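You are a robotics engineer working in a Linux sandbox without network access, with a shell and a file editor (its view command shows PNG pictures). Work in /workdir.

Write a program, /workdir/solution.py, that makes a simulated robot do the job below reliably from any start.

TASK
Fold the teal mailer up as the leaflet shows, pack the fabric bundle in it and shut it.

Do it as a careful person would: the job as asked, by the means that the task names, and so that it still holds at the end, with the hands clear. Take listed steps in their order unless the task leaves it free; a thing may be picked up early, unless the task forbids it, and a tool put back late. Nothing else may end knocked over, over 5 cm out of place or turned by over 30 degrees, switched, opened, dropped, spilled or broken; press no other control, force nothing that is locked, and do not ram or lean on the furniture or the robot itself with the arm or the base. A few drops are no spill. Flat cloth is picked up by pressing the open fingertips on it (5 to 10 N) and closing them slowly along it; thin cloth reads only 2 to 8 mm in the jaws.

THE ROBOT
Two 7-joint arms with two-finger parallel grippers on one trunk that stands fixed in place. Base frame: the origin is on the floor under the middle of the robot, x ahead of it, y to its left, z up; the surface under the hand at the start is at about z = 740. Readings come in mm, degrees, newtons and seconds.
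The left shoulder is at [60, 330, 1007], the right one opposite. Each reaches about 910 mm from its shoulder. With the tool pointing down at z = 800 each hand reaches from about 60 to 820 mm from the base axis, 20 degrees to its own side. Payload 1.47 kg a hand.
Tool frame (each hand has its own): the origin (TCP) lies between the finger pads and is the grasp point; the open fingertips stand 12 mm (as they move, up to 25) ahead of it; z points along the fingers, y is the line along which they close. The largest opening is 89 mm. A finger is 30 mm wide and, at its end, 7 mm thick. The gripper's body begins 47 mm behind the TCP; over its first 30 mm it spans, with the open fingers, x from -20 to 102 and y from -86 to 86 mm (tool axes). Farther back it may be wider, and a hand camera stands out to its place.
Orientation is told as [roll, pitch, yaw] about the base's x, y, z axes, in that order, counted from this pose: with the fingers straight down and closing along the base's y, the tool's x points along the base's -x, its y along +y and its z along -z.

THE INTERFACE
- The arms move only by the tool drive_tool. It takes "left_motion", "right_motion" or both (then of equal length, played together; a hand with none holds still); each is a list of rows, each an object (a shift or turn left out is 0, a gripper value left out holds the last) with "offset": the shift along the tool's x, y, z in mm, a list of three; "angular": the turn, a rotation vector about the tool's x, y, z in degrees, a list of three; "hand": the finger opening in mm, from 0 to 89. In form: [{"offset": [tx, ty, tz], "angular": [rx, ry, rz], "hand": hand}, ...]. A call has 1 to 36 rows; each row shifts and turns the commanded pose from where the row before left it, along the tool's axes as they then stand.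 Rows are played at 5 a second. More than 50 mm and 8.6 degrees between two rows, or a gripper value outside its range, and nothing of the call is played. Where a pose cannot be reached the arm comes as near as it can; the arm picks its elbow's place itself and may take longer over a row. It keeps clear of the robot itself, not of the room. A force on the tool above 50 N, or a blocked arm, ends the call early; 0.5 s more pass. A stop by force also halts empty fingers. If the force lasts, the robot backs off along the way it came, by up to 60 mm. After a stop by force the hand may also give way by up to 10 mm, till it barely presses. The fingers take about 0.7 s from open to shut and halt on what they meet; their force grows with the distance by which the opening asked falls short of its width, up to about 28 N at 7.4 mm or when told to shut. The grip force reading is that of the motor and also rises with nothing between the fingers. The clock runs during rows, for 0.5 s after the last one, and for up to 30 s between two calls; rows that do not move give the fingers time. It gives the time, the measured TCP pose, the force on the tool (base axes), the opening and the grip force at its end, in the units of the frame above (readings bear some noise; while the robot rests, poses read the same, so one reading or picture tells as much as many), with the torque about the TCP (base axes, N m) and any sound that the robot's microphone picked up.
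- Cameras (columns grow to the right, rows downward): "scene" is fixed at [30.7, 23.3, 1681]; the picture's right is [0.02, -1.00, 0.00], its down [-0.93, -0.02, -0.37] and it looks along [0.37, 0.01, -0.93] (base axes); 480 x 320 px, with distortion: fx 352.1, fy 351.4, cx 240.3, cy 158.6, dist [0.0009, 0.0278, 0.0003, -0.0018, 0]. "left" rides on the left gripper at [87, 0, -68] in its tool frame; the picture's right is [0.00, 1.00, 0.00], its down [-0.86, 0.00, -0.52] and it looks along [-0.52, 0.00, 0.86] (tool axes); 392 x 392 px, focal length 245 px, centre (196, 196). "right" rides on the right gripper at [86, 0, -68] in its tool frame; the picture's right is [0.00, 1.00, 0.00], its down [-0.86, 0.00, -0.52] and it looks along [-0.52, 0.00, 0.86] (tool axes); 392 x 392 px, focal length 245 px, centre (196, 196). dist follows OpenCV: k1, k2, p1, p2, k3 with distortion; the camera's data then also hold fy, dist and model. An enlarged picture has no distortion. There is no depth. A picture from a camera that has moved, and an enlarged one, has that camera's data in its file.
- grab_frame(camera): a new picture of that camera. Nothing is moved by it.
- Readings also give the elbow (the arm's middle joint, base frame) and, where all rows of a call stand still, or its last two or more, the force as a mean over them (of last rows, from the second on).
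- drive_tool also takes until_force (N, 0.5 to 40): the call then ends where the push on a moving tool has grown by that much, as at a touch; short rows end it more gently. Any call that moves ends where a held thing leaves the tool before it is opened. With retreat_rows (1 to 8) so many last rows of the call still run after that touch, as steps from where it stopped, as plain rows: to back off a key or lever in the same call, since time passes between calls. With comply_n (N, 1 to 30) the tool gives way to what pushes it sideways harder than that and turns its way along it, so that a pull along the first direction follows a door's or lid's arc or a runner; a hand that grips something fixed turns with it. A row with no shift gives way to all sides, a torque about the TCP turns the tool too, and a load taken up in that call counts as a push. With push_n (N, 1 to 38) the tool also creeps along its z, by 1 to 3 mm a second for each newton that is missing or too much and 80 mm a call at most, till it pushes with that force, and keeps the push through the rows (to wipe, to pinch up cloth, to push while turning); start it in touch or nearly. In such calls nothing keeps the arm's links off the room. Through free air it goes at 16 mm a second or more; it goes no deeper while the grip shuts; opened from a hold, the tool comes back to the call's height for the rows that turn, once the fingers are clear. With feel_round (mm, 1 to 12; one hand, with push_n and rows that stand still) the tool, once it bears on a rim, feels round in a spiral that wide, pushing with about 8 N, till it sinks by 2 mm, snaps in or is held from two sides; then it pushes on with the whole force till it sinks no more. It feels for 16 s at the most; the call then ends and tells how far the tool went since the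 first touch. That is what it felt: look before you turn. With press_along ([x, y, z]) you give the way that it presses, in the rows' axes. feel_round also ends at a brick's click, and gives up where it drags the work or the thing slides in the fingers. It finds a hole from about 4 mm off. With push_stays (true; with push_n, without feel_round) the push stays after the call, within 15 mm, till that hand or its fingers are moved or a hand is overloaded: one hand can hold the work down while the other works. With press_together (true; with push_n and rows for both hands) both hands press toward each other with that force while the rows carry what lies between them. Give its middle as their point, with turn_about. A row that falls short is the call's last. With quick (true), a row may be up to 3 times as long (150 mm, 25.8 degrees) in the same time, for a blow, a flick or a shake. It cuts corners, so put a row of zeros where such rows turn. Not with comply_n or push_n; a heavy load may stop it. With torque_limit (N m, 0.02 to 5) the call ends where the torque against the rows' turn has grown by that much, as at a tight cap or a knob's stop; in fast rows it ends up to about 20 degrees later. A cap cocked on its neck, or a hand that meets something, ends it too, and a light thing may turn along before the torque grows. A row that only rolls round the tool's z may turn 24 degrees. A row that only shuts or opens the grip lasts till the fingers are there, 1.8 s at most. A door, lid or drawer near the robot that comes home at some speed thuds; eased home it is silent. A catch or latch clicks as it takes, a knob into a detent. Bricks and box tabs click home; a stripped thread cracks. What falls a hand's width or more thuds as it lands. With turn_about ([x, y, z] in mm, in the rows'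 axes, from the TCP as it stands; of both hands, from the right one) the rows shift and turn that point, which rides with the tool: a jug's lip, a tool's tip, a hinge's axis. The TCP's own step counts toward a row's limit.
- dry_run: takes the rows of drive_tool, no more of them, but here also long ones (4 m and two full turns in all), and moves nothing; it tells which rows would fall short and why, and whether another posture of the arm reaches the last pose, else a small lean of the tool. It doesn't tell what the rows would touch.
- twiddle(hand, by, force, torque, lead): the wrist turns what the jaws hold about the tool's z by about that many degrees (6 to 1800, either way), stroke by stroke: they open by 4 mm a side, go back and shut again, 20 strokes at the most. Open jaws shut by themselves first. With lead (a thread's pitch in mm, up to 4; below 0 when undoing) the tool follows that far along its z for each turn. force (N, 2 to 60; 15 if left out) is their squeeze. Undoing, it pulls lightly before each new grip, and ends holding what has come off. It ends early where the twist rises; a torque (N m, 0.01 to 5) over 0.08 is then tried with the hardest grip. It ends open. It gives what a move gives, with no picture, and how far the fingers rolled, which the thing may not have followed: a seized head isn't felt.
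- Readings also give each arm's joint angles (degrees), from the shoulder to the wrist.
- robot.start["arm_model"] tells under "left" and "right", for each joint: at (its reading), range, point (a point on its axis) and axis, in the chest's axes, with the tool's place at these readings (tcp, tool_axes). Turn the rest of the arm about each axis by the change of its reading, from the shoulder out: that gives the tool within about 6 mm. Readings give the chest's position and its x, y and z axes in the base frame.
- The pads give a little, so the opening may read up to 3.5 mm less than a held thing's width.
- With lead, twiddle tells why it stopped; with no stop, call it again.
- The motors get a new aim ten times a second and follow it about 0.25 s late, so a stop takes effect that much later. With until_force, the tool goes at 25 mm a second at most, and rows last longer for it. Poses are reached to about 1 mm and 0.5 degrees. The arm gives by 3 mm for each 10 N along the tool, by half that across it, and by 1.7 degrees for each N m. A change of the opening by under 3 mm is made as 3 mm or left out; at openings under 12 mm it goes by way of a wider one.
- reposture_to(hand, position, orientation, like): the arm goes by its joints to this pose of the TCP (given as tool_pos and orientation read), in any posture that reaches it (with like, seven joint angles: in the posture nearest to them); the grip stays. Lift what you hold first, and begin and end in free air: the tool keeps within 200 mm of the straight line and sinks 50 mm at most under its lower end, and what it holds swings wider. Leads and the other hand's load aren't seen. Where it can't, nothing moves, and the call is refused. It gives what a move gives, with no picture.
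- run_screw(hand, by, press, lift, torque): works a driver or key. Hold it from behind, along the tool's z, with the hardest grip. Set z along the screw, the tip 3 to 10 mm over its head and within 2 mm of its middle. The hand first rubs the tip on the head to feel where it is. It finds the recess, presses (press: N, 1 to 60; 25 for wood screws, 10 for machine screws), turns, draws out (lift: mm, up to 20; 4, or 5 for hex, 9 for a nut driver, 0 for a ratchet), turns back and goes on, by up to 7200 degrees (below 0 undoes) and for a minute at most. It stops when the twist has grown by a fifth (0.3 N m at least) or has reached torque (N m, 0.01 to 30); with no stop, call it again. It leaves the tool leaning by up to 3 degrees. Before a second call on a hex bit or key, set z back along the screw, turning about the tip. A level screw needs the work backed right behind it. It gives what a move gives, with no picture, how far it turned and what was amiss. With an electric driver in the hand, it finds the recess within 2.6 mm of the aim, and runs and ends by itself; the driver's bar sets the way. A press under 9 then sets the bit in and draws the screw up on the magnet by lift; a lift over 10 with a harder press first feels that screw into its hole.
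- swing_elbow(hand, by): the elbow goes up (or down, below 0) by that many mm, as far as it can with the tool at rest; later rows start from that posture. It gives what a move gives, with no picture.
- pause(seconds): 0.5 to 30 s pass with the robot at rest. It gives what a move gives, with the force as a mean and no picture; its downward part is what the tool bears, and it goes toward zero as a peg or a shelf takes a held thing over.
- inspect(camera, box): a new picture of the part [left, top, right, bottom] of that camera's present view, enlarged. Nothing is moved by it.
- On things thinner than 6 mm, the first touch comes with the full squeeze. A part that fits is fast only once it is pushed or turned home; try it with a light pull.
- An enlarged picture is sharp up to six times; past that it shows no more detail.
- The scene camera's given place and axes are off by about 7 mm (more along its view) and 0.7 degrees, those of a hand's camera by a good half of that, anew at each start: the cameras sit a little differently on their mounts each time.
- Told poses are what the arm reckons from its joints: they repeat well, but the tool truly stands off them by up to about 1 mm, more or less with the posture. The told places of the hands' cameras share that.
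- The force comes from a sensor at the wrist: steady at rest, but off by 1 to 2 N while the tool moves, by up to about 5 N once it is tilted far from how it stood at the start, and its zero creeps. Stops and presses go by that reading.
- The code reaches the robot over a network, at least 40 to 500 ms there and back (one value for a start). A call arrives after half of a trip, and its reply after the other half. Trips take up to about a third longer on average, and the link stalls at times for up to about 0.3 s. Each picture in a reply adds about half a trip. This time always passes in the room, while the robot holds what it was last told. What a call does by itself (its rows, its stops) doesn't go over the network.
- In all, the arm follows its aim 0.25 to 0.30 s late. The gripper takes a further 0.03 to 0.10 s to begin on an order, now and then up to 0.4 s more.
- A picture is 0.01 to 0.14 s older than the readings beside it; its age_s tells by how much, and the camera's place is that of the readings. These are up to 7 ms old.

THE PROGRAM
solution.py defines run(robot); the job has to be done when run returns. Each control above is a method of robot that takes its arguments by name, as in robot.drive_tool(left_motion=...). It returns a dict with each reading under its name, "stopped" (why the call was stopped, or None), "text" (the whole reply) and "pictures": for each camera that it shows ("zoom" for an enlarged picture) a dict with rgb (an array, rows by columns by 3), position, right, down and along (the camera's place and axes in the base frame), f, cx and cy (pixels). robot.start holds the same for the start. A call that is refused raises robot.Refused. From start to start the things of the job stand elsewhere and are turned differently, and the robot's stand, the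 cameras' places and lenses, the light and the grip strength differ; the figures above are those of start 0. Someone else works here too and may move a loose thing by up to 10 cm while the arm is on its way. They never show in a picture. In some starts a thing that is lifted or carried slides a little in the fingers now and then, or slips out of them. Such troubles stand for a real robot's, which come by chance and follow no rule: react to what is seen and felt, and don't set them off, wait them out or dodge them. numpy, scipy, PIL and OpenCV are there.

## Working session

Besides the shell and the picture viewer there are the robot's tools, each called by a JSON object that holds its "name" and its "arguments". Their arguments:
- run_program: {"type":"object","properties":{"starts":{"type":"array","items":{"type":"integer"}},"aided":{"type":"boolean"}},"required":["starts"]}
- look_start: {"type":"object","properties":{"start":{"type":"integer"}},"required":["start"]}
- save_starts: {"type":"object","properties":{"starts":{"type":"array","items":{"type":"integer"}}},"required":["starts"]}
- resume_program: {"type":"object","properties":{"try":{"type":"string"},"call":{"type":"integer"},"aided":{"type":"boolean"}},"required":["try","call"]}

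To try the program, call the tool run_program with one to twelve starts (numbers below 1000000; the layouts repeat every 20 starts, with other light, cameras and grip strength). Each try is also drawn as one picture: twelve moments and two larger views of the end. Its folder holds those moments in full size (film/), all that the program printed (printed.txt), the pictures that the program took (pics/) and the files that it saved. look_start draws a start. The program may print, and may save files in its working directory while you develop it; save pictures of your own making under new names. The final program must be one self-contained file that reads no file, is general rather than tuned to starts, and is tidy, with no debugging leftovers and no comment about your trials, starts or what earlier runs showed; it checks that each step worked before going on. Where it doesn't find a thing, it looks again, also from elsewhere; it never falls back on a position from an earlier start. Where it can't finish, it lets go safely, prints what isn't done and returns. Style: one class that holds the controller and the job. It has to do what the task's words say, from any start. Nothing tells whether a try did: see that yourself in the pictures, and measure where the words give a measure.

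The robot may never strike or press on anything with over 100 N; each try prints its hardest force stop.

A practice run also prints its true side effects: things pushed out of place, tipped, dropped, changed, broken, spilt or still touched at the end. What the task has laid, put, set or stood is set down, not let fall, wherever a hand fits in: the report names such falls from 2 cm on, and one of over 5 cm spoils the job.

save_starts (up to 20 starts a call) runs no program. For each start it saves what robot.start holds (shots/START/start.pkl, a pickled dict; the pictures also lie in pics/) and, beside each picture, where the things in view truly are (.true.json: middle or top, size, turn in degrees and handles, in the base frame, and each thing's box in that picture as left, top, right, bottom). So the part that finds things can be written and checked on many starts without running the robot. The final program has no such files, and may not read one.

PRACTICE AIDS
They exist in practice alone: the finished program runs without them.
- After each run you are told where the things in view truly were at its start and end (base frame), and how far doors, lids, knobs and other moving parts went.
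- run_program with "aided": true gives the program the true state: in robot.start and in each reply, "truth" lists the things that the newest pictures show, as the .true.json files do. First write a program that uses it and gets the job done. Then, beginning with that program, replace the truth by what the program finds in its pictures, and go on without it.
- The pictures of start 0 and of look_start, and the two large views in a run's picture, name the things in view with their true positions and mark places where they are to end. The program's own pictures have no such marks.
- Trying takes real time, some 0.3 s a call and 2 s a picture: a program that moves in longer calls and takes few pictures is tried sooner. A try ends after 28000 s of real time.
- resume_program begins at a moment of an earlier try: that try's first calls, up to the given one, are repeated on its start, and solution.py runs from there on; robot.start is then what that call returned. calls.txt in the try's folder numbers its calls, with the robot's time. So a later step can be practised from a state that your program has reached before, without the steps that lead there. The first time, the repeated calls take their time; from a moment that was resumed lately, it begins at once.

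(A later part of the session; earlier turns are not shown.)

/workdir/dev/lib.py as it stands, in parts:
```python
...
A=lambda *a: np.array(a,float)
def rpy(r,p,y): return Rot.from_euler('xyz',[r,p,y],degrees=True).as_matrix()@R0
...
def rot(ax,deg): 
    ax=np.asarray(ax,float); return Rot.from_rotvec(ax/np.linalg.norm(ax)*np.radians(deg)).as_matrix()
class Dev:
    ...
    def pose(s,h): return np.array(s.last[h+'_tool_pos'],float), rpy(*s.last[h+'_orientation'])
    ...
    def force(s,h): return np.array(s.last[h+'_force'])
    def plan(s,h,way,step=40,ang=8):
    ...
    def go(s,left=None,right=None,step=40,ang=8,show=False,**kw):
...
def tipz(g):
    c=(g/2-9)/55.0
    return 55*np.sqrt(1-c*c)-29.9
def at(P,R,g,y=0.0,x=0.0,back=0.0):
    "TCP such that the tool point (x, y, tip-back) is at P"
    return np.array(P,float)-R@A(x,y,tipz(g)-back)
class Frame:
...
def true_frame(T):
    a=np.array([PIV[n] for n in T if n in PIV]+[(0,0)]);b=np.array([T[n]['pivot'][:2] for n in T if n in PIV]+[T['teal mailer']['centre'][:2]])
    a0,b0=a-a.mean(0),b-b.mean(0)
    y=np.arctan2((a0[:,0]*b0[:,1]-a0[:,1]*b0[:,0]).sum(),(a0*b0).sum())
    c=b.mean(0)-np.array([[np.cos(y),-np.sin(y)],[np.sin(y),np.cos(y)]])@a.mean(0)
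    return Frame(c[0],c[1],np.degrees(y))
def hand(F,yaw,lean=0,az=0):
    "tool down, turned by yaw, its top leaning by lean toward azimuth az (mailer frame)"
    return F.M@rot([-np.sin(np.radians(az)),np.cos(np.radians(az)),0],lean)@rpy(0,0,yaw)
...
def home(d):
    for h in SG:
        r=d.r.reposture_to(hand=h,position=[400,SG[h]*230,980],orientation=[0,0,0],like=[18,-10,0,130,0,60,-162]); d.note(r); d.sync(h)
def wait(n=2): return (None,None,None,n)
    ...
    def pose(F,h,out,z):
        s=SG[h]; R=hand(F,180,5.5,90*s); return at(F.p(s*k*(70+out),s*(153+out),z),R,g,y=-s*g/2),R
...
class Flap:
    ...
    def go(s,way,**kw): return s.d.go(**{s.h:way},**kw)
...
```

```bash
cd /workdir && cat dev/e11.py && cat mk.sh show.sh && ls runs && nproc && free -g
```

```text
def run(robot):
    d=Dev(robot); F=true_frame(d.T); home(d)
    F=cage(d,F,Frame(335 if F.o[1]<100 else 295,20,0))
    front(d,F); F=base(d,F); back(d,F)
def front(d,F):
    f=Flap(d,F,'right',(-54,0),180,47,0,60); see=(-30,0,20)
    d.go(left=[(F.p(30,20,120),hand(F,180,30,0),60)],right=turn_way(d,'right',F.p(-120,-120,120),cur_yaw(d,'right'),0,60))
    H=Holder(d,F,'left',0,0,180,30,0,60,22); f.seat(5); z=f.z0; p=7; k=5.5
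    d.go(right=[f.pose(47+k,z,skew=5)+(3,),f.pose(47+k-p,z,skew=5)+(4,),wait()],left=[wait(3),(d.cmd['left'][0]+F.M@A(-8,0,0),None,None,4),wait()]); rep(d,F,'edge')
    f.go([f.pose(47+k-p-1,z,roll=7,skew=5)+(5,),wait()]); rep(d,F,'roll',see)
    f.go([f.pose(47-p-1,z,roll=7,skew=-1)+(4,),wait()]); rep(d,F,'swap',see)
    f.go([f.arc(a,39,6,0,7,-1) for a in range(12,41,4)]+[wait()]); rep(d,F,'40',see)
    f.go([f.arc(a,41,6,0,7*(80-a)/40) for a in range(44,81,6)]+[wait()]); rep(d,F,'80',see)
    f.go([f.pose(45,28)+(5,),f.pose(45,20)]); H.free(); H=Holder(d,F,'left',32,0,180,30,0,60,20); rep(d,F,'hop',see)
    f.go([f.arc(a,40,6*max(0,90-a)/45,np.clip((a-60)/3,0,20)) for a in range(42,169,6)]+[wait()]); rep(d,F,'168',see)
    f.go([f.arc(a,40,0,20) for a in range(160,69,-10)]+[f.pose(25,80)]); rep(d,F,'free',see)
    H.free(); d.go(left=[(F.p(30,100,150),hand(F,180))])
def back(d,F):
    f=Flap(d,F,'right',(54,0),0,194,0,60); see=(60,0,70)
    d.go(left=turn_way(d,'left',F.p(5,100,120),180,270,50),right=[(F.p(-60,-150,130),hand(F,0)),(F.p(200,-150,130),None),f.pose(205,90)])
    d.go(left=[(F.p(5,10,100),None)]); H=Holder(d,F,'left',5,10,270,0,0,50,18)
    f.seat(5); z=f.z0; p=5; k=5.5
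    f.go([f.pose(194+k,z,skew=5)+(3,),f.pose(194+k-p,z,skew=5)+(3,),wait()]); rep(d,F,'edge')
    f.go([f.pose(194+k-p-1,z,roll=15,skew=5)+(5,),wait()]); rep(d,F,'roll',see,230)
    f.go([f.pose(194-p,z,roll=15,skew=-1)+(4,),wait()]); rep(d,F,'swap',see,230)
    f.go([f.arc(a,189,14,min(25,(a-5)*2),15,-1) for a in range(6,25,2)]+[wait()]); rep(d,F,'24',see,230)
    f.go([f.arc(a,189,14,25,15*(60-a)/36) for a in range(28,61,4)]+[wait()]); rep(d,F,'60',see,230)
    f.go([f.pose(150,125,25)+(4,),f.pose(200,70,15)+(4,)]); rep(d,F,'rest',see,230)
    H.free(90); d.go(left=[(F.p(0,182,100),None)]); H=Holder(d,F,'left',0,182,270,25,90,78,16)
    f.go([f.arc(a,190,18,15*(90-a)/65) for a in range(25,91,5)]+[wait()]); rep(d,F,'90',see,230)
    f.go([f.arc(a,172) for a in range(95,156,5)]+[wait()]); rep(d,F,'155',see,230)
    f.go([f.arc(a,172) for a in range(145,69,-10)]+[f.pose(80,220)]); rep(d,F,'free',see,230)
    H.free(100); d.look()
#!/bin/bash
cd /workdir; cat dev/lib.py "$@" > solution.py; python3 -m py_compile solution.py
#!/bin/bash
# montage of the zoom / other pictures of the last run: show.sh cols [pattern] [from] [to]
cd /workdir; d=${RUN:-$(ls -d runs/* | tail -1)}
python3 - "$d" "$@" <<'P'
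import sys,glob,cv2,numpy as np,os
d=sys.argv[1];cols=int(sys.argv[2]);pat=sys.argv[3] if len(sys.argv)>3 else '*'
fs=[f for f in sorted(glob.glob(f'{d}/pics/{pat}.png')) if not os.path.basename(f).startswith('000')]
a=int(sys.argv[4]) if len(sys.argv)>4 else 0;b=int(sys.argv[5]) if len(sys.argv)>5 else None
fs=fs[a:b];ims=[]
for f in fs:
    im=cv2.imread(f);im=(255*(im/255.)**.75).astype(np.uint8);cv2.putText(im,os.path.basename(f)[:-4],(4,14),0,.5,(0,255,255),1);ims.append(im)
H=max(i.shape[0] for i in ims);W=max(i.shape[1] for i in ims)
ims=[cv2.copyMakeBorder(i,0,H-i.shape[0],0,W-i.shape[1],0) for i in ims]
while len(ims)%cols: ims.append(ims[0]*0)
cv2.imwrite('a.png',np.vstack([np.hstack(ims[i:i+cols]) for i in range(0,len(ims),cols)]))
print(d,len(fs))
P
002_start1
003_start1
004_start1
005_start1
006_start1
007_start14
007_start6
008_start14
009_start14
010_start14
011_start14
012_start14
013_start14
013_start6
014_start1
015_start14
016_start14
017_start14
017_start15
018_start15
019_start11
019_start15
020_start11
020_start15
021_start11
022_start15
023_start11
023_start15
2
               total        used        free      shared  buff/cache   available
Mem:               3           0           3           0           0           3
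Swap:              0           0           0
```

View /workdir/start0/pics/000_scene.png

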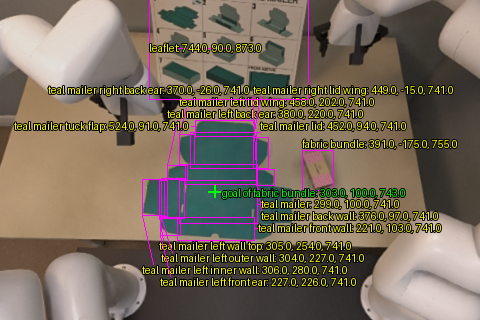

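```bash
cd /workdir && ls runs/002_start1/pics runs/023_start11 runs/023_start11/pics; cat runs/023_start11/log.txt; cat runs/023_start11/printed.txt; python3 -c "
import json
for t in json.load(open('shots/0/pics/000_scene.true.json')): print(t)
" | head -40
```

```text
runs/002_start1/pics:
000_left.json
000_left.png
000_right.json
000_right.png
000_scene.json
000_scene.png
001_zoom.json
001_zoom.png
002_zoom.json
002_zoom.png
003_zoom.json
003_zoom.png
004_zoom.json
004_zoom.png
005_zoom.json
005_zoom.png
006_zoom.json
006_zoom.png
007_zoom.json
007_zoom.png

runs/023_start11:
calls.txt
film
film.png
log.txt
pics
printed.txt
solution.py

runs/023_start11/pics:
000_left.json
000_left.png
000_right.json
000_right.png
000_scene.json
000_scene.png
011_scene.json
011_scene.png
031_zoom.json
031_zoom.png
033_zoom.json
033_zoom.png
036_zoom.json
036_zoom.png
038_zoom.json
038_zoom.png
046_zoom.json
046_zoom.png
049_zoom.json
049_zoom.png
051_zoom.json
051_zoom.png
055_scene.json
055_scene.png
068_zoom.json
068_zoom.png
070_zoom.json
070_zoom.png
072_zoom.json
072_zoom.png
075_zoom.json
075_zoom.png
077_zoom.json
077_zoom.png
087_zoom.json
087_zoom.png
090_zoom.json
090_zoom.png
092_zoom.json
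092_zoom.png
094_scene.json
094_scene.png
1 t16.7 l* [0.5 0.5 1.7] F[-0.8  0.   3.2] g59.9 r* [1.1 0.6 1. ] F[0.  0.6 1.7] g59.9 
2 t18.1 l* [0.4 0.1 2.4] F[-2.2  1.7  6.6] g60.7 r* [1.1 0.7 1.9] F[-0.1  0.7  2.5] g59.9 
3 t19.5 l  [0.4 0.1 2.4] F[-2.1  1.8  6.6] g60.7 r* [1.2 0.7 2.7] F[-0.7 -0.1  4.7] g60.3 
4 t24.2 l* [0.6 1.6 1.8] F[3.1 4.3 9.2] g61.4 r* [0.8 1.  0.8] F[-1.1  1.   2.2] g60.3 
5 t26.5 l* [ 0.   0.1 -0.1] F[-0.4  0.3 -0.1] g59.9 r* [-0.2  0.4  0.7] F[-0.6  0.1  0.5] g59.9 
6 t32.5 l* [-0.1 -0.7  1.4] F[-0.8 -0.6  0.2] g59.9 r* [0.6 0.6 0.1] F[-0.3  0.1 -0.2] g59.9 
7 t35.6 l* [-0.1 -1.1  5.2] F[-3.9  2.  14.1] g61.0 r  [0.9 0.7 0.9] F[-0.1 -0.1 -0.3] g59.9 
8 t37.0 l* [-0.1 -1.2  7.3] F[-4.8  1.7 17.4] g61.4 r  [0.8 0.7 0.9] F[-0.2  0.1 -0.2] g59.9 
9 t38.4 l* [-0.2 -1.5  8.3] F[-6.1  2.6 22.7] g62.5 r  [0.8 0.7 1. ] F[-0.2  0.  -0.2] g59.9 
10 t40.4 l  [-0.1 -1.6  8.3] F[-5.9  2.3 22.4] g62.5 r* [0.2 0.4 0.4] F[-0.6  0.  -0.1] g59.9 
11 t42.7 l  [-0.1 -1.6  8.3] F[-5.7  2.4 22.2] g62.5 r* [0.2 0.7 3.7] F[ 0.   0.2 -0.2] g59.9 
12 t44.1 l  [-0.  -1.6  8.3] F[-5.8  2.2 22.2] g62.5 r* [0.2 0.7 4.7] F[ 0.1  0.  -0.2] g59.9 
13 t45.5 l  [ 0.2 -1.7  8.4] F[-5.5  2.1 22.4] g62.5 r* [0.2 0.7 5.7] F[ 0.   0.3 -0.2] g59.9 
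14 t46.9 l  [ 0.2 -1.7  8.4] F[-5.7  2.2 22.1] g62.5 r* [0.2 0.7 6.7] F[-0.1  0.2 -0.1] g59.9 
15 t48.3 l  [ 0.2 -1.7  8.4] F[-5.6  2.3 22.2] g62.5 r* [0.2 0.7 7.7] F[ 0.   0.2 -0.2] g59.9 
16 t49.7 l  [ 0.3 -1.7  8.4] F[-5.4  2.1 22.2] g62.5 r* [0.2 0.7 8.7] F[ 0.1  0.2 -0.2] g59.9 
17 t51.0 l  [ 0.3 -1.7  8.4] F[-5.5  2.3 22.3] g62.5 r* [0.2 0.7 9.7] F[ 0.1  0.2 -0.1] g59.9 
18 t53.6 l* [ 8.  -1.2  8.6] F[ 4.3  1.8 16.2] g62.5 r* [-0.2  0.1 10.3] F[-0.5  0.   0. ] g59.9 
19 t55.8 l  [ 7.9 -1.2  8.6] F[ 4.4  1.8 16.4] g62.5 r* [ 0.   0.6 10. ] F[-0.2  0.1  0.1] g59.9 
20 t58.1 l  [ 7.9 -1.2  8.6] F[ 4.3  2.1 16.2] g62.5 r* [ 0.  -0.2 10.3] F[-0.2 -0.1 -0.1] g59.9 
21 t61.3 l  [ 7.8 -1.2  8.6] F[ 4.1  1.6 16.4] g62.5 r* [-0.1 -0.1 10.1] F[-0.3  0.  -0.1] g59.9 
22 t64.3 l  [ 7.7 -1.2  8.6] F[ 4.2  1.7 16.2] g62.5 r* [-0.5 -0.1 10.2] F[-0.6  0.   0.2] g59.9 
23 t66.6 l  [ 7.7 -1.2  8.6] F[ 4.1  1.8 16.7] g62.5 r* [0.  0.6 9.9] F[0.1 0.2 0.1] g59.9 
24 t68.7 l* [-0.2 -0.3  1.1] F[-0.6 -0.6  0.1] g67.7 r  [ 0.1  0.7 10. ] F[0.1 0.3 0.4] g59.9 
25 t71.9 l* [ 0.2 -0.6  5.2] F[-3.3  2.3 11.4] g60.7 r  [ 0.   0.7 10.1] F[-0.2  0.2  0.3] g59.9 
26 t73.3 l* [ 0.1 -1.   7.2] F[-4.6  2.4 16.8] g61.4 r  [ 0.   0.7 10.1] F[-0.1  0.2  0.4] g59.9 
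27 t74.7 l* [ 0.1 -1.1  8.2] F[-5.2  2.4 19. ] g62.2 r  [-0.1  0.7 10.1] F[0.  0.2 0.2] g59.9 
28 t80.6 l  [ 0.2 -1.5  8.3] F[-5.   2.8 19.1] g62.2 r* [-1.   0.6 10.8] F[-0.6  0.7  0.4] g59.9 
29 t84.4 l  [ 0.2 -1.6  8.3] F[-5.4  2.6 19.6] g62.2 r* [-0.8  0.7 10.6] F[-0.2  0.3  0.2] g59.9 
30 t86.4 l* [-0.3  0.3  0.8] F[-0.5 -0.7  0. ] g68.1 r  [-0.7  0.7 10.5] F[-0.2  0.5  0.4] g59.9 
31 t87.9 l* [0.2 0.1 0.4] F[-0.1  0.   0.2] g68.1 r  [-0.7  0.7 10.5] F[-0.3  0.1  0.5] g59.9 
32 t92.3 l* [-0.2 -0.3  0.6] F[0.4 0.1 0.1] g50.0 r* [-0.5  0.9 11.3] F[-0.1 -0.2 -0.1] g59.9 
33 t93.7 l* [ 0.3 -0.7  0.6] F[ 0.  -0.1  0.2] g50.0 r  [-1.3  0.6 11.5] F[-0.4  0.   0. ] g59.9 
34 t96.8 l* [1.6 0.  5.4] F[-2.3  5.7 17.4] g52.2 r  [-1.3  0.6 11.6] F[-0.5 -0.2  0. ] g59.9 
35 t98.4 l  [ 1.7 -0.1  5.3] F[-2.3  5.8 17.4] g52.2 r* [-0.8  0.2 11.7] F[-0.3  0.1 -0.2] g59.9 
36 t100.8 l  [ 1.7 -0.1  5.3] F[-2.2  5.8 17.2] g52.2 r* [0.5 0.3 0.1] F[-0.4 -0.1  0.1] g59.9 
37 t102.2 l  [ 1.7 -0.2  5.4] F[-2.2  5.5 17.4] g52.2 r* [0.6 0.5 1. ] F[0.2 0.  1.8] g59.9 
38 t103.6 l  [ 1.6 -0.2  5.4] F[-2.2  5.3 17.2] g52.2 r* [0.6 0.5 2. ] F[-0.7 -0.6  4. ] g59.9 
39 t106.0 l  [ 1.7 -0.3  5.4] F[-2.1  5.5 17.4] g52.2 r* [ 3.  -0.4  2.4] F[3.8 0.1 3.2] g59.9 
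40 t108.2 l  [ 1.5 -1.   5.3] F[-2.3  4.  16.9] g52.2 r* [ 2.7 -0.1  1.8] F[4.3 1.  2.5] g60.3 
41 t110.5 l  [ 1.5 -1.1  5.3] F[-2.1  4.4 16.6] g52.2 r* [ 2.1 -0.9  1.5] F[ 1.7 -0.4  3.5] g60.3 
42 t112.3 l  [ 0.9 -1.   6.1] F[-0.5  0.5  1.4] g50.0 r* [ 15.   -1.7 -41.6] F[ 0.2 -0.5  0.5] g59.9 
43 t116.1 l  [ 0.7 -1.   6.1] F[-0.5 -0.3  1.3] g50.0 r* [-0.7  0.6 -0.1] F[ 0.3 -0.1 -0.2] g59.9 
44 t118.9 l  [ 0.7 -0.8  6.1] F[-0.2  0.5  1.7] g50.0 r* [-0.5 -0.2 -0.2] F[ 0.   0.4 -0.3] g59.9 
45 t121.2 l* [ 1.  -0.8  5.6] F[-0.4 -0.2  0. ] g58.1 r  [-0.7 -0.1 -0.2] F[ 0.1  0.2 -0.2] g59.9 
46 t123.0 l* [ 1.2 -0.5  5.5] F[-0.3  0.   0. ] g58.1 r  [-0.8  0.1  0.1] F[ 0.1  0.1 -0.1] g59.9 
47 t126.2 l* [ 1.4 -1.6  6.3] F[0.  0.1 1.4] g78.1 r  [-0.7  0.   0.1] F[-0.1  0.  -0.2] g59.9 
48 t127.6 l* [ 2.2 -2.2  8.9] F[-1.7 -2.  12.1] g79.9 r  [-0.8  0.   0.1] F[ 0.   0.1 -0.2] g59.9 
49 t129.0 l* [ 2.4 -2.2  9.8] F[-2.2 -1.8 13.3] g79.9 r  [-0.9  0.   0.1] F[ 0.1  0.  -0.1] g59.9 
50 t130.4 l* [ 2.7 -2.4 10.5] F[-3.3 -1.8 16.5] g80.7 r  [-0.9 -0.1  0.2] F[ 0.   0.  -0.1] g59.9 
51 t134.3 l  [ 2.8 -2.3 10.6] F[-3.2 -1.5 16.7] g80.7 r* [-1.1  0.4 -0.3] F[-0.1  0.5 -0.2] g59.9 
52 t138.5 l  [ 2.8 -2.3 10.6] F[-3.1 -1.3 16.7] g80.7 r* [-1.   1.5 -0.6] F[-0.3  0.2 -0.1] g59.9 
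53 t141.8 l  [ 2.8 -2.3 10.6] F[-3.2 -1.3 16.9] g80.7 r* [-0.8  0.8  0.1] F[-0.2  0.  -0.1] g59.9 
54 t144.2 l* [ 1.4 -0.5  5.7] F[-0.5 -0.3 -0.3] g85.8 r  [-0.9  1.   0.1] F[-0.3  0.  -0.4] g59.9 cage {'left': np.float64(-2.0), 'right': np.float64(-3.0)} (array([0.6, 1.6, 1.8]), array([3.1, 4.3, 9.2])) (array([0.8, 1. , 0.8]), array([-1.1,  1. ,  2.2]))
caged [7.9 3.9 0. ] -0.8
edge l[-2.6 -1.1 27.7]F[ 4.3  1.8 16.2] r[-111.6   -1.1   24.2]F[-0.5  0.   0. ]
roll l[-2.7 -1.1 27.7]F[ 4.4  1.8 16.4] r[-110.6    2.2   28. ]F[-0.2  0.1  0.1] [0.1 0.1] -91.0 
swap l[-2.7 -1.1 27.7]F[ 4.3  2.1 16.2] r[-108.5    2.8   28.3]F[-0.2 -0.1 -0.1] [0.1 0.1] -91.0 
40 l[-2.8 -1.1 27.7]F[ 4.1  1.6 16.4] r[-100.5    3.    54.6]F[-0.3  0.  -0.1] [0.1 0.1] -91.0 
80 l[-2.9 -1.1 27.7]F[ 4.2  1.7 16.2] r[-78.1  -0.1  66.7]F[-0.6  0.   0.2] [0.1 0.1] -91.0 
hop l[29.5 -1.1 27.4]F[-5.2  2.4 19. ] r[-114.1    0.7   51. ]F[0.  0.2 0.2] [0.1 0.1] -91.0 
168 l[29.7 -1.5 27.5]F[-5.   2.8 19.1] r[-37.5   0.6  36.6]F[-0.6  0.7  0.4] [ 0.1 -0.9] -91.0 
free l[29.7 -1.6 27.5]F[-5.4  2.6 19.6] r[-94.8   0.7 111.5]F[-0.2  0.3  0.2] [ 0.1 -0.9] -91.0 
edge l[ 6.7  9.7 25.1]F[-2.1  5.5 17.4] r[263.4   0.9  20.3]F[3.8 0.1 3.2]
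roll l[ 6.5  9.  25. ]F[-2.3  4.  16.9] r[262.7  -5.4  28.1]F[4.3 1.  2.5] [-0.2 -0.8] -91.0 BW=3 L=3
swap l[ 6.5  8.9 25. ]F[-2.1  4.4 16.6] r[260.6  -7.8  27.8]F[ 1.7 -0.4  3.5] [-0.2 -0.8] -91.0 
STOP stopped in row 4 (left hand): the force on the tool passed its limit at 50 N (the readings are from after the stop); the commanded pose is now the measured one
24 l[ 5.9  9.  25.8]F[-0.5  0.5  1.4] r[262.2  -8.6  41.6]F[ 0.2 -0.5  0.5] [-4.2 -0.8] -91.0 
60 l[ 5.7  9.  25.8]F[-0.5 -0.3  1.3] r[165.    0.5 163. ]F[ 0.3 -0.1 -0.2] [-4.2 -0.8] -91.0 
rest l[ 5.7  9.2 25.8]F[-0.2  0.5  1.7] r[273.4  -0.2  86.1]F[ 0.   0.4 -0.3] [-4.2 -0.8] -91.0 
90 l[  2.8 173.   22.5]F[-3.2 -1.5 16.7] r[ 69.4   0.4 194.1]F[-0.1  0.5 -0.2] [-4.2 -0.8] -91.0 
155 l[  2.8 173.   22.5]F[-3.1 -1.3 16.7] r[-87.3   1.5  95.9]F[-0.3  0.2 -0.1] [-4.2 -0.8] -91.0 
free l[  2.8 173.   22.5]F[-3.2 -1.3 16.9] r[148.2   0.8 241. ]F[-0.2  0.  -0.1] [-4.2 -0.8] -91.0 
time_s
things
```

```bash
cd /workdir && cat > dev/e12.py <<'E'
import os
def run(robot):
    print(os.getcwd())
    d=Dev(robot); F=true_frame(d.T); home(d); W=Frame(0,0,0)
    h='right'; g=40
    d.go(right=[(A(250,-50,900),rpy(0,0,0),g)])
    for x in (140,150,160,170,180,190,200,215):
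        R=rpy(0,0,0)
        way=[(at(A(x,-50,790),R,g,x=15),R,g)]+[(at(A(x,-50,z),R,g,x=15),R,g) for z in (770,760,752,748,744,740,736,732,726,720)]
        rows=d.rows(h,d.plan(h,way,step=1000,ang=100))
        r=robot.dry_run(right_motion=rows); print(x,r['text'].replace('\n',' | ')[:230])
    for name,R,x,y in (('flat',hand(W,0),0,0),('lead edge',hand(W,0,5,180),15,0),('one finger',W.M@rot([1,0,0],6)@rpy(0,0,0),0,-g/2),('corner',hand(W,0,5,180)@rot([1,0,0],-6),15,-g/2)):
        P=A(500,-330,740)
        d.go(right=[(at(P+[0,0,60],R,g,x=x,y=y),R,g),(at(P+[0,0,5],R,g,x=x,y=y),R,g,4),wait()]); out=[]
        for z in (2,0,-1.5,-3,-5,-7,-9):
            d.go(right=[(at(P+[0,0,z],R,g,x=x,y=y),R,g,1),wait(3)])
            p,Q=d.pose(h); G=d.last['right_opening']
            zs=[(p+Q@A(a,b*G/2,tipz(G)))[2]-740 for a in (-15,15) for b in (-1,1)]
            out.append(f"{d.force(h)[2]:.1f}N:{min(zs):.2f}")
        print(name,*out)
        d.go(right=[(at(P+[0,0,20],R,g,x=x,y=y),R,g+8,4)])
E
./mk.sh dev/e12.py
```

```text
(no output)
```

{"name": "run_program", "arguments": {"starts": [11,15], "aided": true}}

```text
start 11: the program ran to its end; ended at 78 s after 47 calls; force stops 2, the hardest at 57 N; side effects: club bundle is still touched; picture: runs/024_start11/film.png
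truly, at the start (base frame, mm): teal mailer middle [336.0, 136.0, 741.0], turned -104.0 degrees; fabric bundle middle [509.0, -288.0, 755.0], turned -32.0 degrees; teal mailer inside top [340.0, 136.0, 743.0], turned -104.0 degrees; leaflet middle [713.0, 170.0, 873.0], turned -81.0 degrees; teal mailer right lid wing middle [460.0, -7.0, 741.0], turned to 0.0 degrees (shut 90.0, open 0.0); teal mailer left lid wing middle [513.0, 204.0, 741.0], turned to 0.0 degrees (shut 90.0, open 0.0); teal mailer right back ear middle [380.0, -2.0, 741.0], turned to 0.0 degrees (shut 90.0, open 0.0); teal mailer left back ear middle [440.0, 237.0, 741.0], turned to 0.0 degrees (shut 90.0, open 0.0); teal mailer left inner wall middle [380.0, 311.0, 741.0], turned to 0.0 degrees (shut 90.0, open 0.0); teal mailer left wall top middle [374.0, 286.0, 741.0], turned to 0.0 degrees (shut 90.0, open 0.0); teal mailer right inner wall middle [292.0, -38.0, 741.0], turned to 0.0 degrees (shut 90.0, open 0.0); teal mailer right wall top middle [299.0, -13.0, 741.0], turned to 0.0 degrees (shut 90.0, open 0.0); teal mailer left outer wall middle [367.0, 260.0, 741.0], turned to 0.0 degrees (shut 90.0, open 0.0); teal mailer right outer wall middle [305.0, 13.0, 741.0], turned to 0.0 degrees (shut 90.0, open 0.0); teal mailer lid middle [485.0, 99.0, 741.0], turned to -0.0 degrees (shut 90.0, open 0.0); teal mailer tuck flap middle [555.0, 81.0, 741.0], turned to -0.0 degrees (shut 90.0, open 0.0)
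truly, at the end (base frame, mm): teal mailer middle [336.0, 136.0, 741.0], turned -104.0 degrees; fabric bundle middle [500.0, -293.0, 755.0], turned 4.0 degrees; teal mailer inside top [340.0, 136.0, 743.0], turned -104.0 degrees; teal mailer left back ear middle [440.0, 237.0, 741.0], turned to 0.0 degrees (shut 90.0, open 0.0); teal mailer left outer wall middle [367.0, 260.0, 741.0], turned to 0.0 degrees (shut 90.0, open 0.0); teal mailer left wall top middle [374.0, 286.0, 741.0], turned to 0.0 degrees (shut 90.0, open 0.0); teal mailer left inner wall middle [380.0, 311.0, 741.0], turned to 0.0 degrees (shut 90.0, open 0.0); teal mailer back wall middle [411.0, 118.0, 741.0], turned to -0.0 degrees (shut 90.0, open 0.0); teal mailer left lid wing middle [513.0, 204.0, 741.0], turned to 0.0 degrees (shut 90.0, open 0.0); teal mailer left front ear middle [292.0, 274.0, 741.0], turned to -0.0 degrees (shut 90.0, open 0.0); teal mailer lid middle [485.0, 99.0, 741.0], turned to -0.0 degrees (shut 90.0, open 0.0); teal mailer front wall middle [261.0, 155.0, 741.0], turned to 0.0 degrees (shut 90.0, open 0.0); teal mailer right lid wing middle [460.0, -7.0, 741.0], turned to 0.0 degrees (shut 90.0, open 0.0); teal mailer tuck flap middle [555.0, 81.0, 741.0], turned to -0.0 degrees (shut 90.0, open 0.0); teal mailer right back ear middle [380.0, -2.0, 741.0], turned to 0.0 degrees (shut 90.0, open 0.0); teal mailer right outer wall middle [305.0, 13.0, 741.0], turned to 0.0 degrees (shut 90.0, open 0.0)
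truly, parts that move: teal mailer right lid wing turns from 90 (shut) to 0 (open) degrees: 0 at the start, 0 to 0 on the way, 0 at the end; teal mailer left lid wing turns from 90 (shut) to 0 (open) degrees: 0 at the start, 0 to 0 on the way, 0 at the end; teal mailer right back ear turns from 90 (shut) to 0 (open) degrees: 0 at the start, 0 to 0 on the way, 0 at the end; teal mailer left back ear turns from 90 (shut) to 0 (open) degrees: 0 at the start, 0 to 0 on the way, 0 at the end; teal mailer left inner wall turns from 90 (shut) to 0 (open) degrees: 0 at the start, 0 to 0 on the way, 0 at the end; teal mailer left wall top turns from 90 (shut) to 0 (open) degrees: 0 at the start, 0 to 0 on the way, 0 at the end; teal mailer right inner wall turns from 90 (shut) to 0 (open) degrees: 0 at the start, 0 to 0 on the way, 0 at the end; teal mailer right wall top turns from 90 (shut) to 0 (open) degrees: 0 at the start, 0 to 0 on the way, 0 at the end
/workdir/runs/024_start11
140 right hand would fall short: row 7, 8, 9, 10, 11 (row 7: the arm would meet the robot's body; short by 3.0 mm and 0.0 degrees; no clear posture reaches the last pose from here)
150 right hand would fall short: row 7, 8, 9, 10, 11 (row 7: the arm would meet the robot's body; short by 3.0 mm and 0.0 degrees; no clear posture reaches the last pose from here)
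160 right hand would fall short: row 8, 9, 10, 11 (row 8: the arm would meet the robot's body; short by 7.0 mm and 0.0 degrees; no clear posture reaches the last pose from here)
170 every row is in reach
180 every row is in reach
190 every row is in reach
200 every row is in reach
215 every row is in reach
flat 9.2N:6.84 8.4N:5.34 8.7N:3.38 8.0N:1.66 11.1N:0.20 15.2N:0.19 19.8N:-0.09
STOP stopped in row 3 (right hand): the force on the tool passed its limit at 50 N (the readings are from after the stop); the commanded pose is now the measured one
STOP stopped in row 3 (right hand): the force on the tool passed its limit at 57 N (the readings are from after the stop); the commanded pose is now the measured one
lead edge 41.6N:24.61 6.4N:25.44 6.2N:24.32 12.4N:4.11 10.7N:1.90 9.6N:-0.29 9.0N:-2.06
STOP stopped in row 4 (right hand): the held thing left the tool; the commanded pose is now the measured one
one finger 8.9N:6.71 7.6N:3.90 10.1N:3.67 12.0N:2.44 11.8N:0.50 15.4N:0.46 20.3N:0.36
corner 6.9N:6.45 9.7N:5.15 8.8N:2.75 8.2N:1.15 10.9N:0.42 15.0N:0.29 20.0N:0.25

start 15: the program ran to its end; ended at 81 s after 47 calls; force stops 0; side effects: none; picture: runs/024_start15/film.png
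truly, at the start (base frame, mm): teal mailer middle [398.0, 80.0, 741.0], turned -92.0 degrees; fabric bundle middle [529.0, -235.0, 755.0], turned 160.0 degrees; teal mailer inside top [402.0, 80.0, 743.0], turned -92.0 degrees; teal mailer left outer wall middle [402.0, 207.0, 741.0], turned to 0.0 degrees (shut 90.0, open 0.0); teal mailer left back ear middle [478.0, 201.0, 741.0], turned to 0.0 degrees (shut 90.0, open 0.0); teal mailer left wall top middle [403.0, 234.0, 741.0], turned to 0.0 degrees (shut 90.0, open 0.0); teal mailer left inner wall middle [403.0, 260.0, 741.0], turned to 0.0 degrees (shut 90.0, open 0.0); teal mailer left front ear middle [325.0, 206.0, 741.0], turned to -0.0 degrees (shut 90.0, open 0.0); teal mailer back wall middle [475.0, 78.0, 741.0], turned to -0.0 degrees (shut 90.0, open 0.0); teal mailer right inner wall middle [392.0, -100.0, 741.0], turned to 0.0 degrees (shut 90.0, open 0.0); teal mailer left lid wing middle [556.0, 184.0, 741.0], turned to 0.0 degrees (shut 90.0, open 0.0); teal mailer right wall top middle [393.0, -74.0, 741.0], turned to 0.0 degrees (shut 90.0, open 0.0); teal mailer front wall middle [320.0, 83.0, 741.0], turned to 0.0 degrees (shut 90.0, open 0.0); teal mailer right back ear middle [470.0, -45.0, 741.0], turned to 0.0 degrees (shut 90.0, open 0.0); teal mailer right outer wall middle [394.0, -47.0, 741.0], turned to 0.0 degrees (shut 90.0, open 0.0); teal mailer lid middle [551.0, 75.0, 741.0], turned to -0.0 degrees (shut 90.0, open 0.0)
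truly, at the end (base frame, mm): teal mailer middle [398.0, 80.0, 741.0], turned -92.0 degrees; fabric bundle middle [529.0, -235.0, 755.0], turned 160.0 degrees; teal mailer inside top [402.0, 80.0, 743.0], turned -92.0 degrees; teal mailer left wall top middle [403.0, 234.0, 741.0], turned to 0.0 degrees (shut 90.0, open 0.0); teal mailer left outer wall middle [402.0, 207.0, 741.0], turned to 0.0 degrees (shut 90.0, open 0.0); teal mailer left inner wall middle [403.0, 260.0, 741.0], turned to 0.0 degrees (shut 90.0, open 0.0); teal mailer right inner wall middle [392.0, -100.0, 741.0], turned to 0.0 degrees (shut 90.0, open 0.0); teal mailer left front ear middle [325.0, 206.0, 741.0], turned to -0.0 degrees (shut 90.0, open 0.0); teal mailer left back ear middle [478.0, 201.0, 741.0], turned to 0.0 degrees (shut 90.0, open 0.0); teal mailer right wall top middle [393.0, -74.0, 741.0], turned to 0.0 degrees (shut 90.0, open 0.0); teal mailer right back ear middle [470.0, -45.0, 741.0], turned to 0.0 degrees (shut 90.0, open 0.0); teal mailer right lid wing middle [549.0, -34.0, 741.0], turned to 0.0 degrees (shut 90.0, open 0.0); teal mailer left lid wing middle [556.0, 184.0, 741.0], turned to 0.0 degrees (shut 90.0, open 0.0); teal mailer front wall middle [320.0, 83.0, 741.0], turned to 0.0 degrees (shut 90.0, open 0.0); teal mailer back wall middle [475.0, 78.0, 741.0], turned to -0.0 degrees (shut 90.0, open 0.0); teal mailer right outer wall middle [394.0, -47.0, 741.0], turned to 0.0 degrees (shut 90.0, open 0.0)
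truly, parts that move: teal mailer left outer wall turns from 90 (shut) to 0 (open) degrees: 0 at the start, 0 to 0 on the way, 0 at the end; teal mailer left back ear turns from 90 (shut) to 0 (open) degrees: 0 at the start, 0 to 0 on the way, 0 at the end; teal mailer left wall top turns from 90 (shut) to 0 (open) degrees: 0 at the start, 0 to 0 on the way, 0 at the end; teal mailer left inner wall turns from 90 (shut) to 0 (open) degrees: 0 at the start, 0 to 0 on the way, 0 at the end; teal mailer left front ear turns from 90 (shut) to 0 (open) degrees: -0 at the start, -0 to -0 on the way, -0 at the end; teal mailer back wall turns from 90 (shut) to 0 (open) degrees: -0 at the start, -0 to -0 on the way, -0 at the end; teal mailer right inner wall turns from 90 (shut) to 0 (open) degrees: 0 at the start, 0 to 0 on the way, 0 at the end; teal mailer left lid wing turns from 90 (shut) to 0 (open) degrees: 0 at the start, 0 to 0 on the way, 0 at the end
/workdir/runs/024_start15
140 right hand would fall short: row 7, 8, 9, 10, 11 (row 7: the arm would meet the robot's body; short by 4.0 mm and 0.0 degrees; no clear posture reaches the last pose from here)
150 right hand would fall short: row 7, 8, 9, 10, 11 (row 7: the arm would meet the robot's body; short by 4.0 mm and 0.0 degrees; no clear posture reaches the last pose from here)
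160 right hand would fall short: row 7, 8, 9, 10, 11 (row 7: the arm would meet the robot's body; short by 4.0 mm and 0.0 degrees; no clear posture reaches the last pose from here)
170 every row is in reach
180 every row is in reach
190 every row is in reach
200 every row is in reach
215 every row is in reach
flat 0.0N:2.09 0.1N:0.39 2.1N:0.15 7.8N:0.02 10.1N:0.06 19.6N:-0.08 14.3N:-1.03
lead edge 0.0N:1.94 -0.3N:-0.06 2.1N:-0.16 7.2N:-0.24 11.8N:-0.28 16.4N:-0.11 20.8N:-0.27
one finger -0.3N:1.48 2.8N:0.54 4.7N:0.27 7.3N:-0.15 11.2N:-1.21 13.0N:-1.86 12.8N:-3.23
corner -0.4N:1.73 2.4N:0.48 4.7N:-0.09 6.5N:-0.44 10.4N:-1.04 12.7N:-1.88 13.4N:-3.10
```

```bash
cd /workdir && cat runs/021_start11/printed.txt; sed -n '/^def run/,$p' runs/021_start11/solution.py; echo; cat runs/022_start15/printed.txt; cat runs/023_start15/printed.txt | head -8
```

```text
cage {'left': np.float64(-3.0), 'right': np.float64(-3.0)} (array([-0.9,  1.3,  2.7]), array([0.9, 5.5, 8.5])) (array([0. , 0. , 0.3]), array([-1.5,  0.5,  2.4]))
caged [2.7 6.6 0. ] 0.84
edge l[14.3 -1.  27.4]F[ 4.1  1.6 15.7] r[-116.1    0.6   23.5]F[-15.6  -0.8  11. ]
p1 l[16.5 -1.6 27.5]F[ 6.8  1.1 13.4] r[-107.8   -1.6   42.8]F[-12.   -0.5  -2.1] [ 5.3 -1.6] -89.0 BW=1 FW=22 LOW=0
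rest l[14.4 -1.7 27. ]F[ 4.3  0.9 13.3] r[-123.6    0.7   23.3]F[-0.8 -0.3  2.6] [ 3.3 -1.6] -89.0 FW=5
p2 l[15.8 -1.6 27. ]F[ 6.3  0.3 11.7] r[-95.9   0.   54.3]F[-13.5  -2.5   6.2] [ 5.2 -2.6] -89.0 FW=48
138 l[15.6 -1.6 27. ]F[ 6.   0.4 12.2] r[-49.5   1.5  48.7]F[-2.8  1.   4.8] [ 5.2 -2.6] -89.0 FW=128
STOP stopped in row 5 (left hand): the held thing left the tool; the commanded pose is now the measured one
rel l[53.8  0.2 72.9]F[-0.9 -0.3  0. ] r[-49.2   0.8  47.9]F[-1.   0.  -0.3] [39.2 -3.1] -89.0 FW=73
162 l[53.7  0.2 72.9]F[-0.8 -0.3  0.1] r[-40.4   0.8  35.3]F[-0.4  0.3  0.4] [44.3 -2.2] -89.0 FW=70
free l[53.6  0.1 72.9]F[-0.8 -0.4  0.1] r[-94.4   1.3 106.8]F[-0.1  0.  -0.3] [44.3 -2.2] -89.0 FW=70
edge l[  1.1 174.6  21.6]F[-2.8 -1.4 17.9] r[257.2  30.9  27.5]F[-0.3 -0.3  0.1]
20 l[  1.2 174.6  21.6]F[-2.8 -1.4 17.9] r[244.9  30.6  92.1]F[-0.2  0.   0.1] [0. 0.] -89.0 FW=70
60 l[  1.2 174.6  21.6]F[-2.5 -1.5 17.8] r[163.2  30.6 190.3]F[ 0.  -0.2  0. ] [0. 0.] -89.0 FW=70
rest l[  1.1 174.6  21.6]F[-2.9 -1.4 17.7] r[268.6  30.9  83.5]F[-0.1 -0.3  0.3] [0. 0.] -89.0 FW=70
90 l[  1.2 174.6  21.6]F[-2.8 -1.5 18. ] r[ 69.4  30.2 201. ]F[-0.2  0.   0. ] [0. 0.] -89.0 FW=70
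165 l[  1.2 174.6  21.6]F[-2.7 -1.2 18. ] r[-97.1  30.8  74.1]F[-0.2  0.5  0.3] [ 1. -0.] -89.0 FW=70
free l[  1.2 174.7  21.6]F[-3.1 -1.3 18.2] r[147.9  30.1 247.5]F[-0.1  0.4 -0.7] [ 1. -0.] -89.0 FW=70
STOP stopped in row 5 (left hand): the held thing left the tool; the commanded pose is now the measured one
def run(robot):
    d=Dev(robot); F=true_frame(d.T); home(d)
    F=cage(d,F,Frame(335,20,0))
    front(d,F); F=base(d,F); back(d,F)
def base(d,F):
    d.look(); T=d.T
    a,b=A(*T['left outer wall']['pivot']),A(*T['right outer wall']['pivot']); e=a-b
    c=A(*T['teal mailer']['centre']); y=np.degrees(np.arctan2(-e[0],e[1]))
    return Frame(*((a+b)/2+c)[:2]/2,y)
def front(d,F):
    gh=60; Rh=hand(F,180,30,0); H=lambda z: at(F.p(18,0,z),Rh,gh,x=15)
    f=Flap(d,F,'right',(-54,0),180,47,0,40); see=(-30,0,20)
    d.go(left=[(F.p(30,20,120),Rh,gh)],right=turn_way(d,'right',F.p(-120,-120,120),cur_yaw(d,'right'),0,40))
    d.go(left=[(H(20),Rh,gh,4),(H(3),None,None,3),(H(-3),None,None,3),wait()]); bear(d,left=22); f.seat()
    d.go(right=[f.pose(47,f.z0)+(3,),f.pose(39,f.z0)+(4,),wait()],left=[wait(3),(d.cmd['left'][0]+F.M@A(-7,0,0),None,None,4),wait()]); rep(d,F,'edge')
    f.go([f.arc(a,38) for a in range(4,37,4)]+[wait()]); rep(d,F,'p1',see)
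    f.go([f.arc(a,38+(36-a)*.4) for a in range(32,7,-4)]+[f.pose(55,6),f.pose(55,f.z0+1)+(2,),wait()]); rep(d,F,'rest',see)
    f.go([f.pose(47,f.z0+1)+(2,),f.pose(39,0)+(3,)]+[f.arc(a,39,5) for a in range(12,61,4)]+[wait()]); rep(d,F,'p2',see)
    f.go([f.arc(a,38,5*max(0,90-a)/30,min(20,(a-60)/3)) for a in range(66,139,6)]+[wait()]); rep(d,F,'138',see)
    d.go(left=[(H(3),None,None,3),(H(60)+F.M@A(50,0,0),None)]); rep(d,F,'rel',see)
    f.go([f.arc(a,38,0,20) for a in range(144,163,6)]+[wait()]); rep(d,F,'162',see)
    f.go([f.arc(a,38,0,20) for a in range(150,69,-10)]+[f.pose(25,80)]); rep(d,F,'free',see)
def back(d,F):
    gh=80; Rh=hand(F,270,25,90); H=lambda z: at(F.p(0,182,z),Rh,gh,x=15)
    f=Flap(d,F,'right',(54,30),0,194,0,40); see=(40,0,70)
    d.go(left=turn_way(d,'left',F.p(0,200,120),180,270,gh)+[(H(20),Rh,gh,4),(H(3),None,None,3),(H(-3),None,None,3),wait()]); bear(d,left=20)
    f.go([(F.p(-60,0,110),None),f.pose(202,90)]); f.seat()
    f.go([f.pose(194,f.z0)+(3,),f.pose(188,f.z0)+(3,),wait()]); rep(d,F,'edge')
    f.go([f.arc(a,187) for a in range(2,21,2)]+[wait()]); rep(d,F,'20',see,230)
    f.go([f.arc(a,187) for a in range(24,61,4)]+[wait()]); rep(d,F,'60',see,230)
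    f.go([f.arc(a,187+(60-a)*.5) for a in range(55,24,-5)]+[f.pose(200,70),f.pose(200,55),wait()]); rep(d,F,'rest',see,230)
    f.go([f.arc(a,190,18) for a in range(25,91,5)]+[wait()]); rep(d,F,'90',see,230)
    f.go([f.arc(a,172) for a in range(95,166,5)]+[wait()]); rep(d,F,'165',see,230)
    f.go([f.arc(a,172) for a in range(155,69,-10)]+[f.pose(80,220)]); rep(d,F,'free',see,230)
    d.go(left=[(H(3),None,None,3),(H(100),None)]); d.look()

cage {'left': np.float64(-2.342857142857156), 'right': np.float64(-3.342857142857156)} (array([0.2, 1.2, 2.3]), array([2.8, 2.6, 7.3])) (array([-0.3, -0.2,  1.6]), array([0.9, 0.3, 2.7]))
caged [8.1 2.9 0. ] -1.61
edge l[24.5 -1.  28.3]F[ 7.2  0.4 14.6] r[-115.6    0.4   24. ]F[-11.7  -0.3   6.4]
p1 l[25.9 -1.2 29.3]F[ 9.5  0.1 14.9] r[-108.7   -1.6   44.4]F[-14.9   0.1  -1.7] [ 5.  -0.8] -91.0 BW=3 FW=14
STOP stopped in row 4 (left hand): the force on the tool passed its limit at 50 N (the readings are from after the stop); the commanded pose is now the measured one
rest l[23.5 -1.1 29.3]F[-0.4  0.1  3.1] r[-107.4   -0.2   44.1]F[-0.2  0.3 -0.3] [ 3.  -0.8] -91.0 
p2 l[24.3 -0.6 29.1]F[ 1.2 -0.1  2.6] r[-89.5  -0.4  53.8]F[ 0.   0.  -0.3] [ 8.  -1.7] -92.0 FW=1
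168 l[24.2 -0.6 29.1]F[ 0.8 -0.2  2.9] r[-38.1  -0.5  30.3]F[-1.3 -1.   3.2] [ 8.  -1.7] -92.0 FW=1
free l[24.2 -0.6 29.1]F[ 0.5 -0.2  2.9] r[-94.6  -0.3 104.2]F[0.1 0.5 0.3] [ 8.  -1.7] -92.0 FW=1
edge l[  8.  174.3  23. ]F[-4.9  0.4 19.2] r[260.4  28.4  23.6]F[ 5.7 -0.4  1.5]
20 l[  7.9 174.3  23. ]F[-5.2  0.6 18.9] r[247.9  27.4  88.2]F[ 4.  -1.3  0.5] [-2.2 -0.1] -93.0 BW=11 FW=1 L=11 TF=2
60 l[  7.9 174.3  23. ]F[-4.8  0.6 19. ] r[164.1  31.2 186.9]F[-0.3  0.1  0. ] [-2.2 -0.1] -93.0 FW=1 LBE=0 LFE=1 LIW=1 LLW=1 LOW=-1 TF=1
rest l[  8.  174.4  23. ]F[-5.   0.6 19.2] r[268.9  30.   79.5]F[-0.3  0.3 -0.1] [-2.2 -0.1] -93.0 FW=1 LFE=1 LIW=1 LLW=1 LOW=-1 TF=1
90 l[  8.  174.4  23. ]F[-4.8  0.7 18.9] r[ 70.   31.2 198.7]F[-0.4  0.2  0. ] [-2.2 -0.1] -93.0 FW=1 LFE=1 LIW=1 LLW=1 LOW=-1 TF=1
165 l[  8.1 174.4  23. ]F[-4.7  0.5 18.6] r[-97.   31.7  72.3]F[-0.1  0.  -0.3] [-2.2 -0.1] -93.0 FW=1 LFE=1 LIW=0 LLW=1 LOW=-1
free l[  8.1 174.4  23. ]F[-4.8  0.5 18.9] r[148.8  30.4 244.1]F[-0.5 -0.3 -0.2] [-2.2 -0.1] -93.0 FW=1 LFE=1 LIW=0 LLW=1 LOW=-1 TF=1
cage {'left': np.float64(-1.0), 'right': np.float64(-3.3999999999999773)} (array([-0.1,  1.2,  1.1]), array([3.5, 2.6, 7.3])) (array([0.6, 0.5, 2.2]), array([2.1, 0. , 3. ]))
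caged [8.9 2.7 0. ] -1.53
edge l[-3.3 -0.9 28.2]F[ 6.5  1.8 16.6] r[-121.3   -1.2   21. ]F[-20.2  -0.5  11.8]
STOP stopped in row 6 (left hand): the force on the tool passed its limit at 50 N (the readings are from after the stop); the commanded pose is now the measured one
roll l[-3.4 -1.8 29.1]F[-0.8  0.4  3.5] r[-112.8    0.3   24.3]F[-0.3  0.4  0.2] [ 3.1 -1.7] -91.0 RFE=1 ROW=0
swap l[-2.2 -1.2 29. ]F[ 1.  -0.4  3.1] r[-109.8    5.8   24.1]F[-3.8  0.5  4. ] [ 6.1 -1.6] -92.0 RFE=1 ROW=0
40 l[-2.4 -1.2 29. ]F[ 0.6 -0.1  3.4] r[-100.6    3.5   44.2]F[-0.2  0.1  0. ] [ 8.2 -2.5] -92.0 FW=1 RFE=1
80 l[-2.6 -1.1 29. ]F[0.7 0.1 3.6] r[-77.3   0.7  56.9]F[0.2 0.1 0. ] [ 8.2 -2.5] -92.0 FW=1 RFE=1
```

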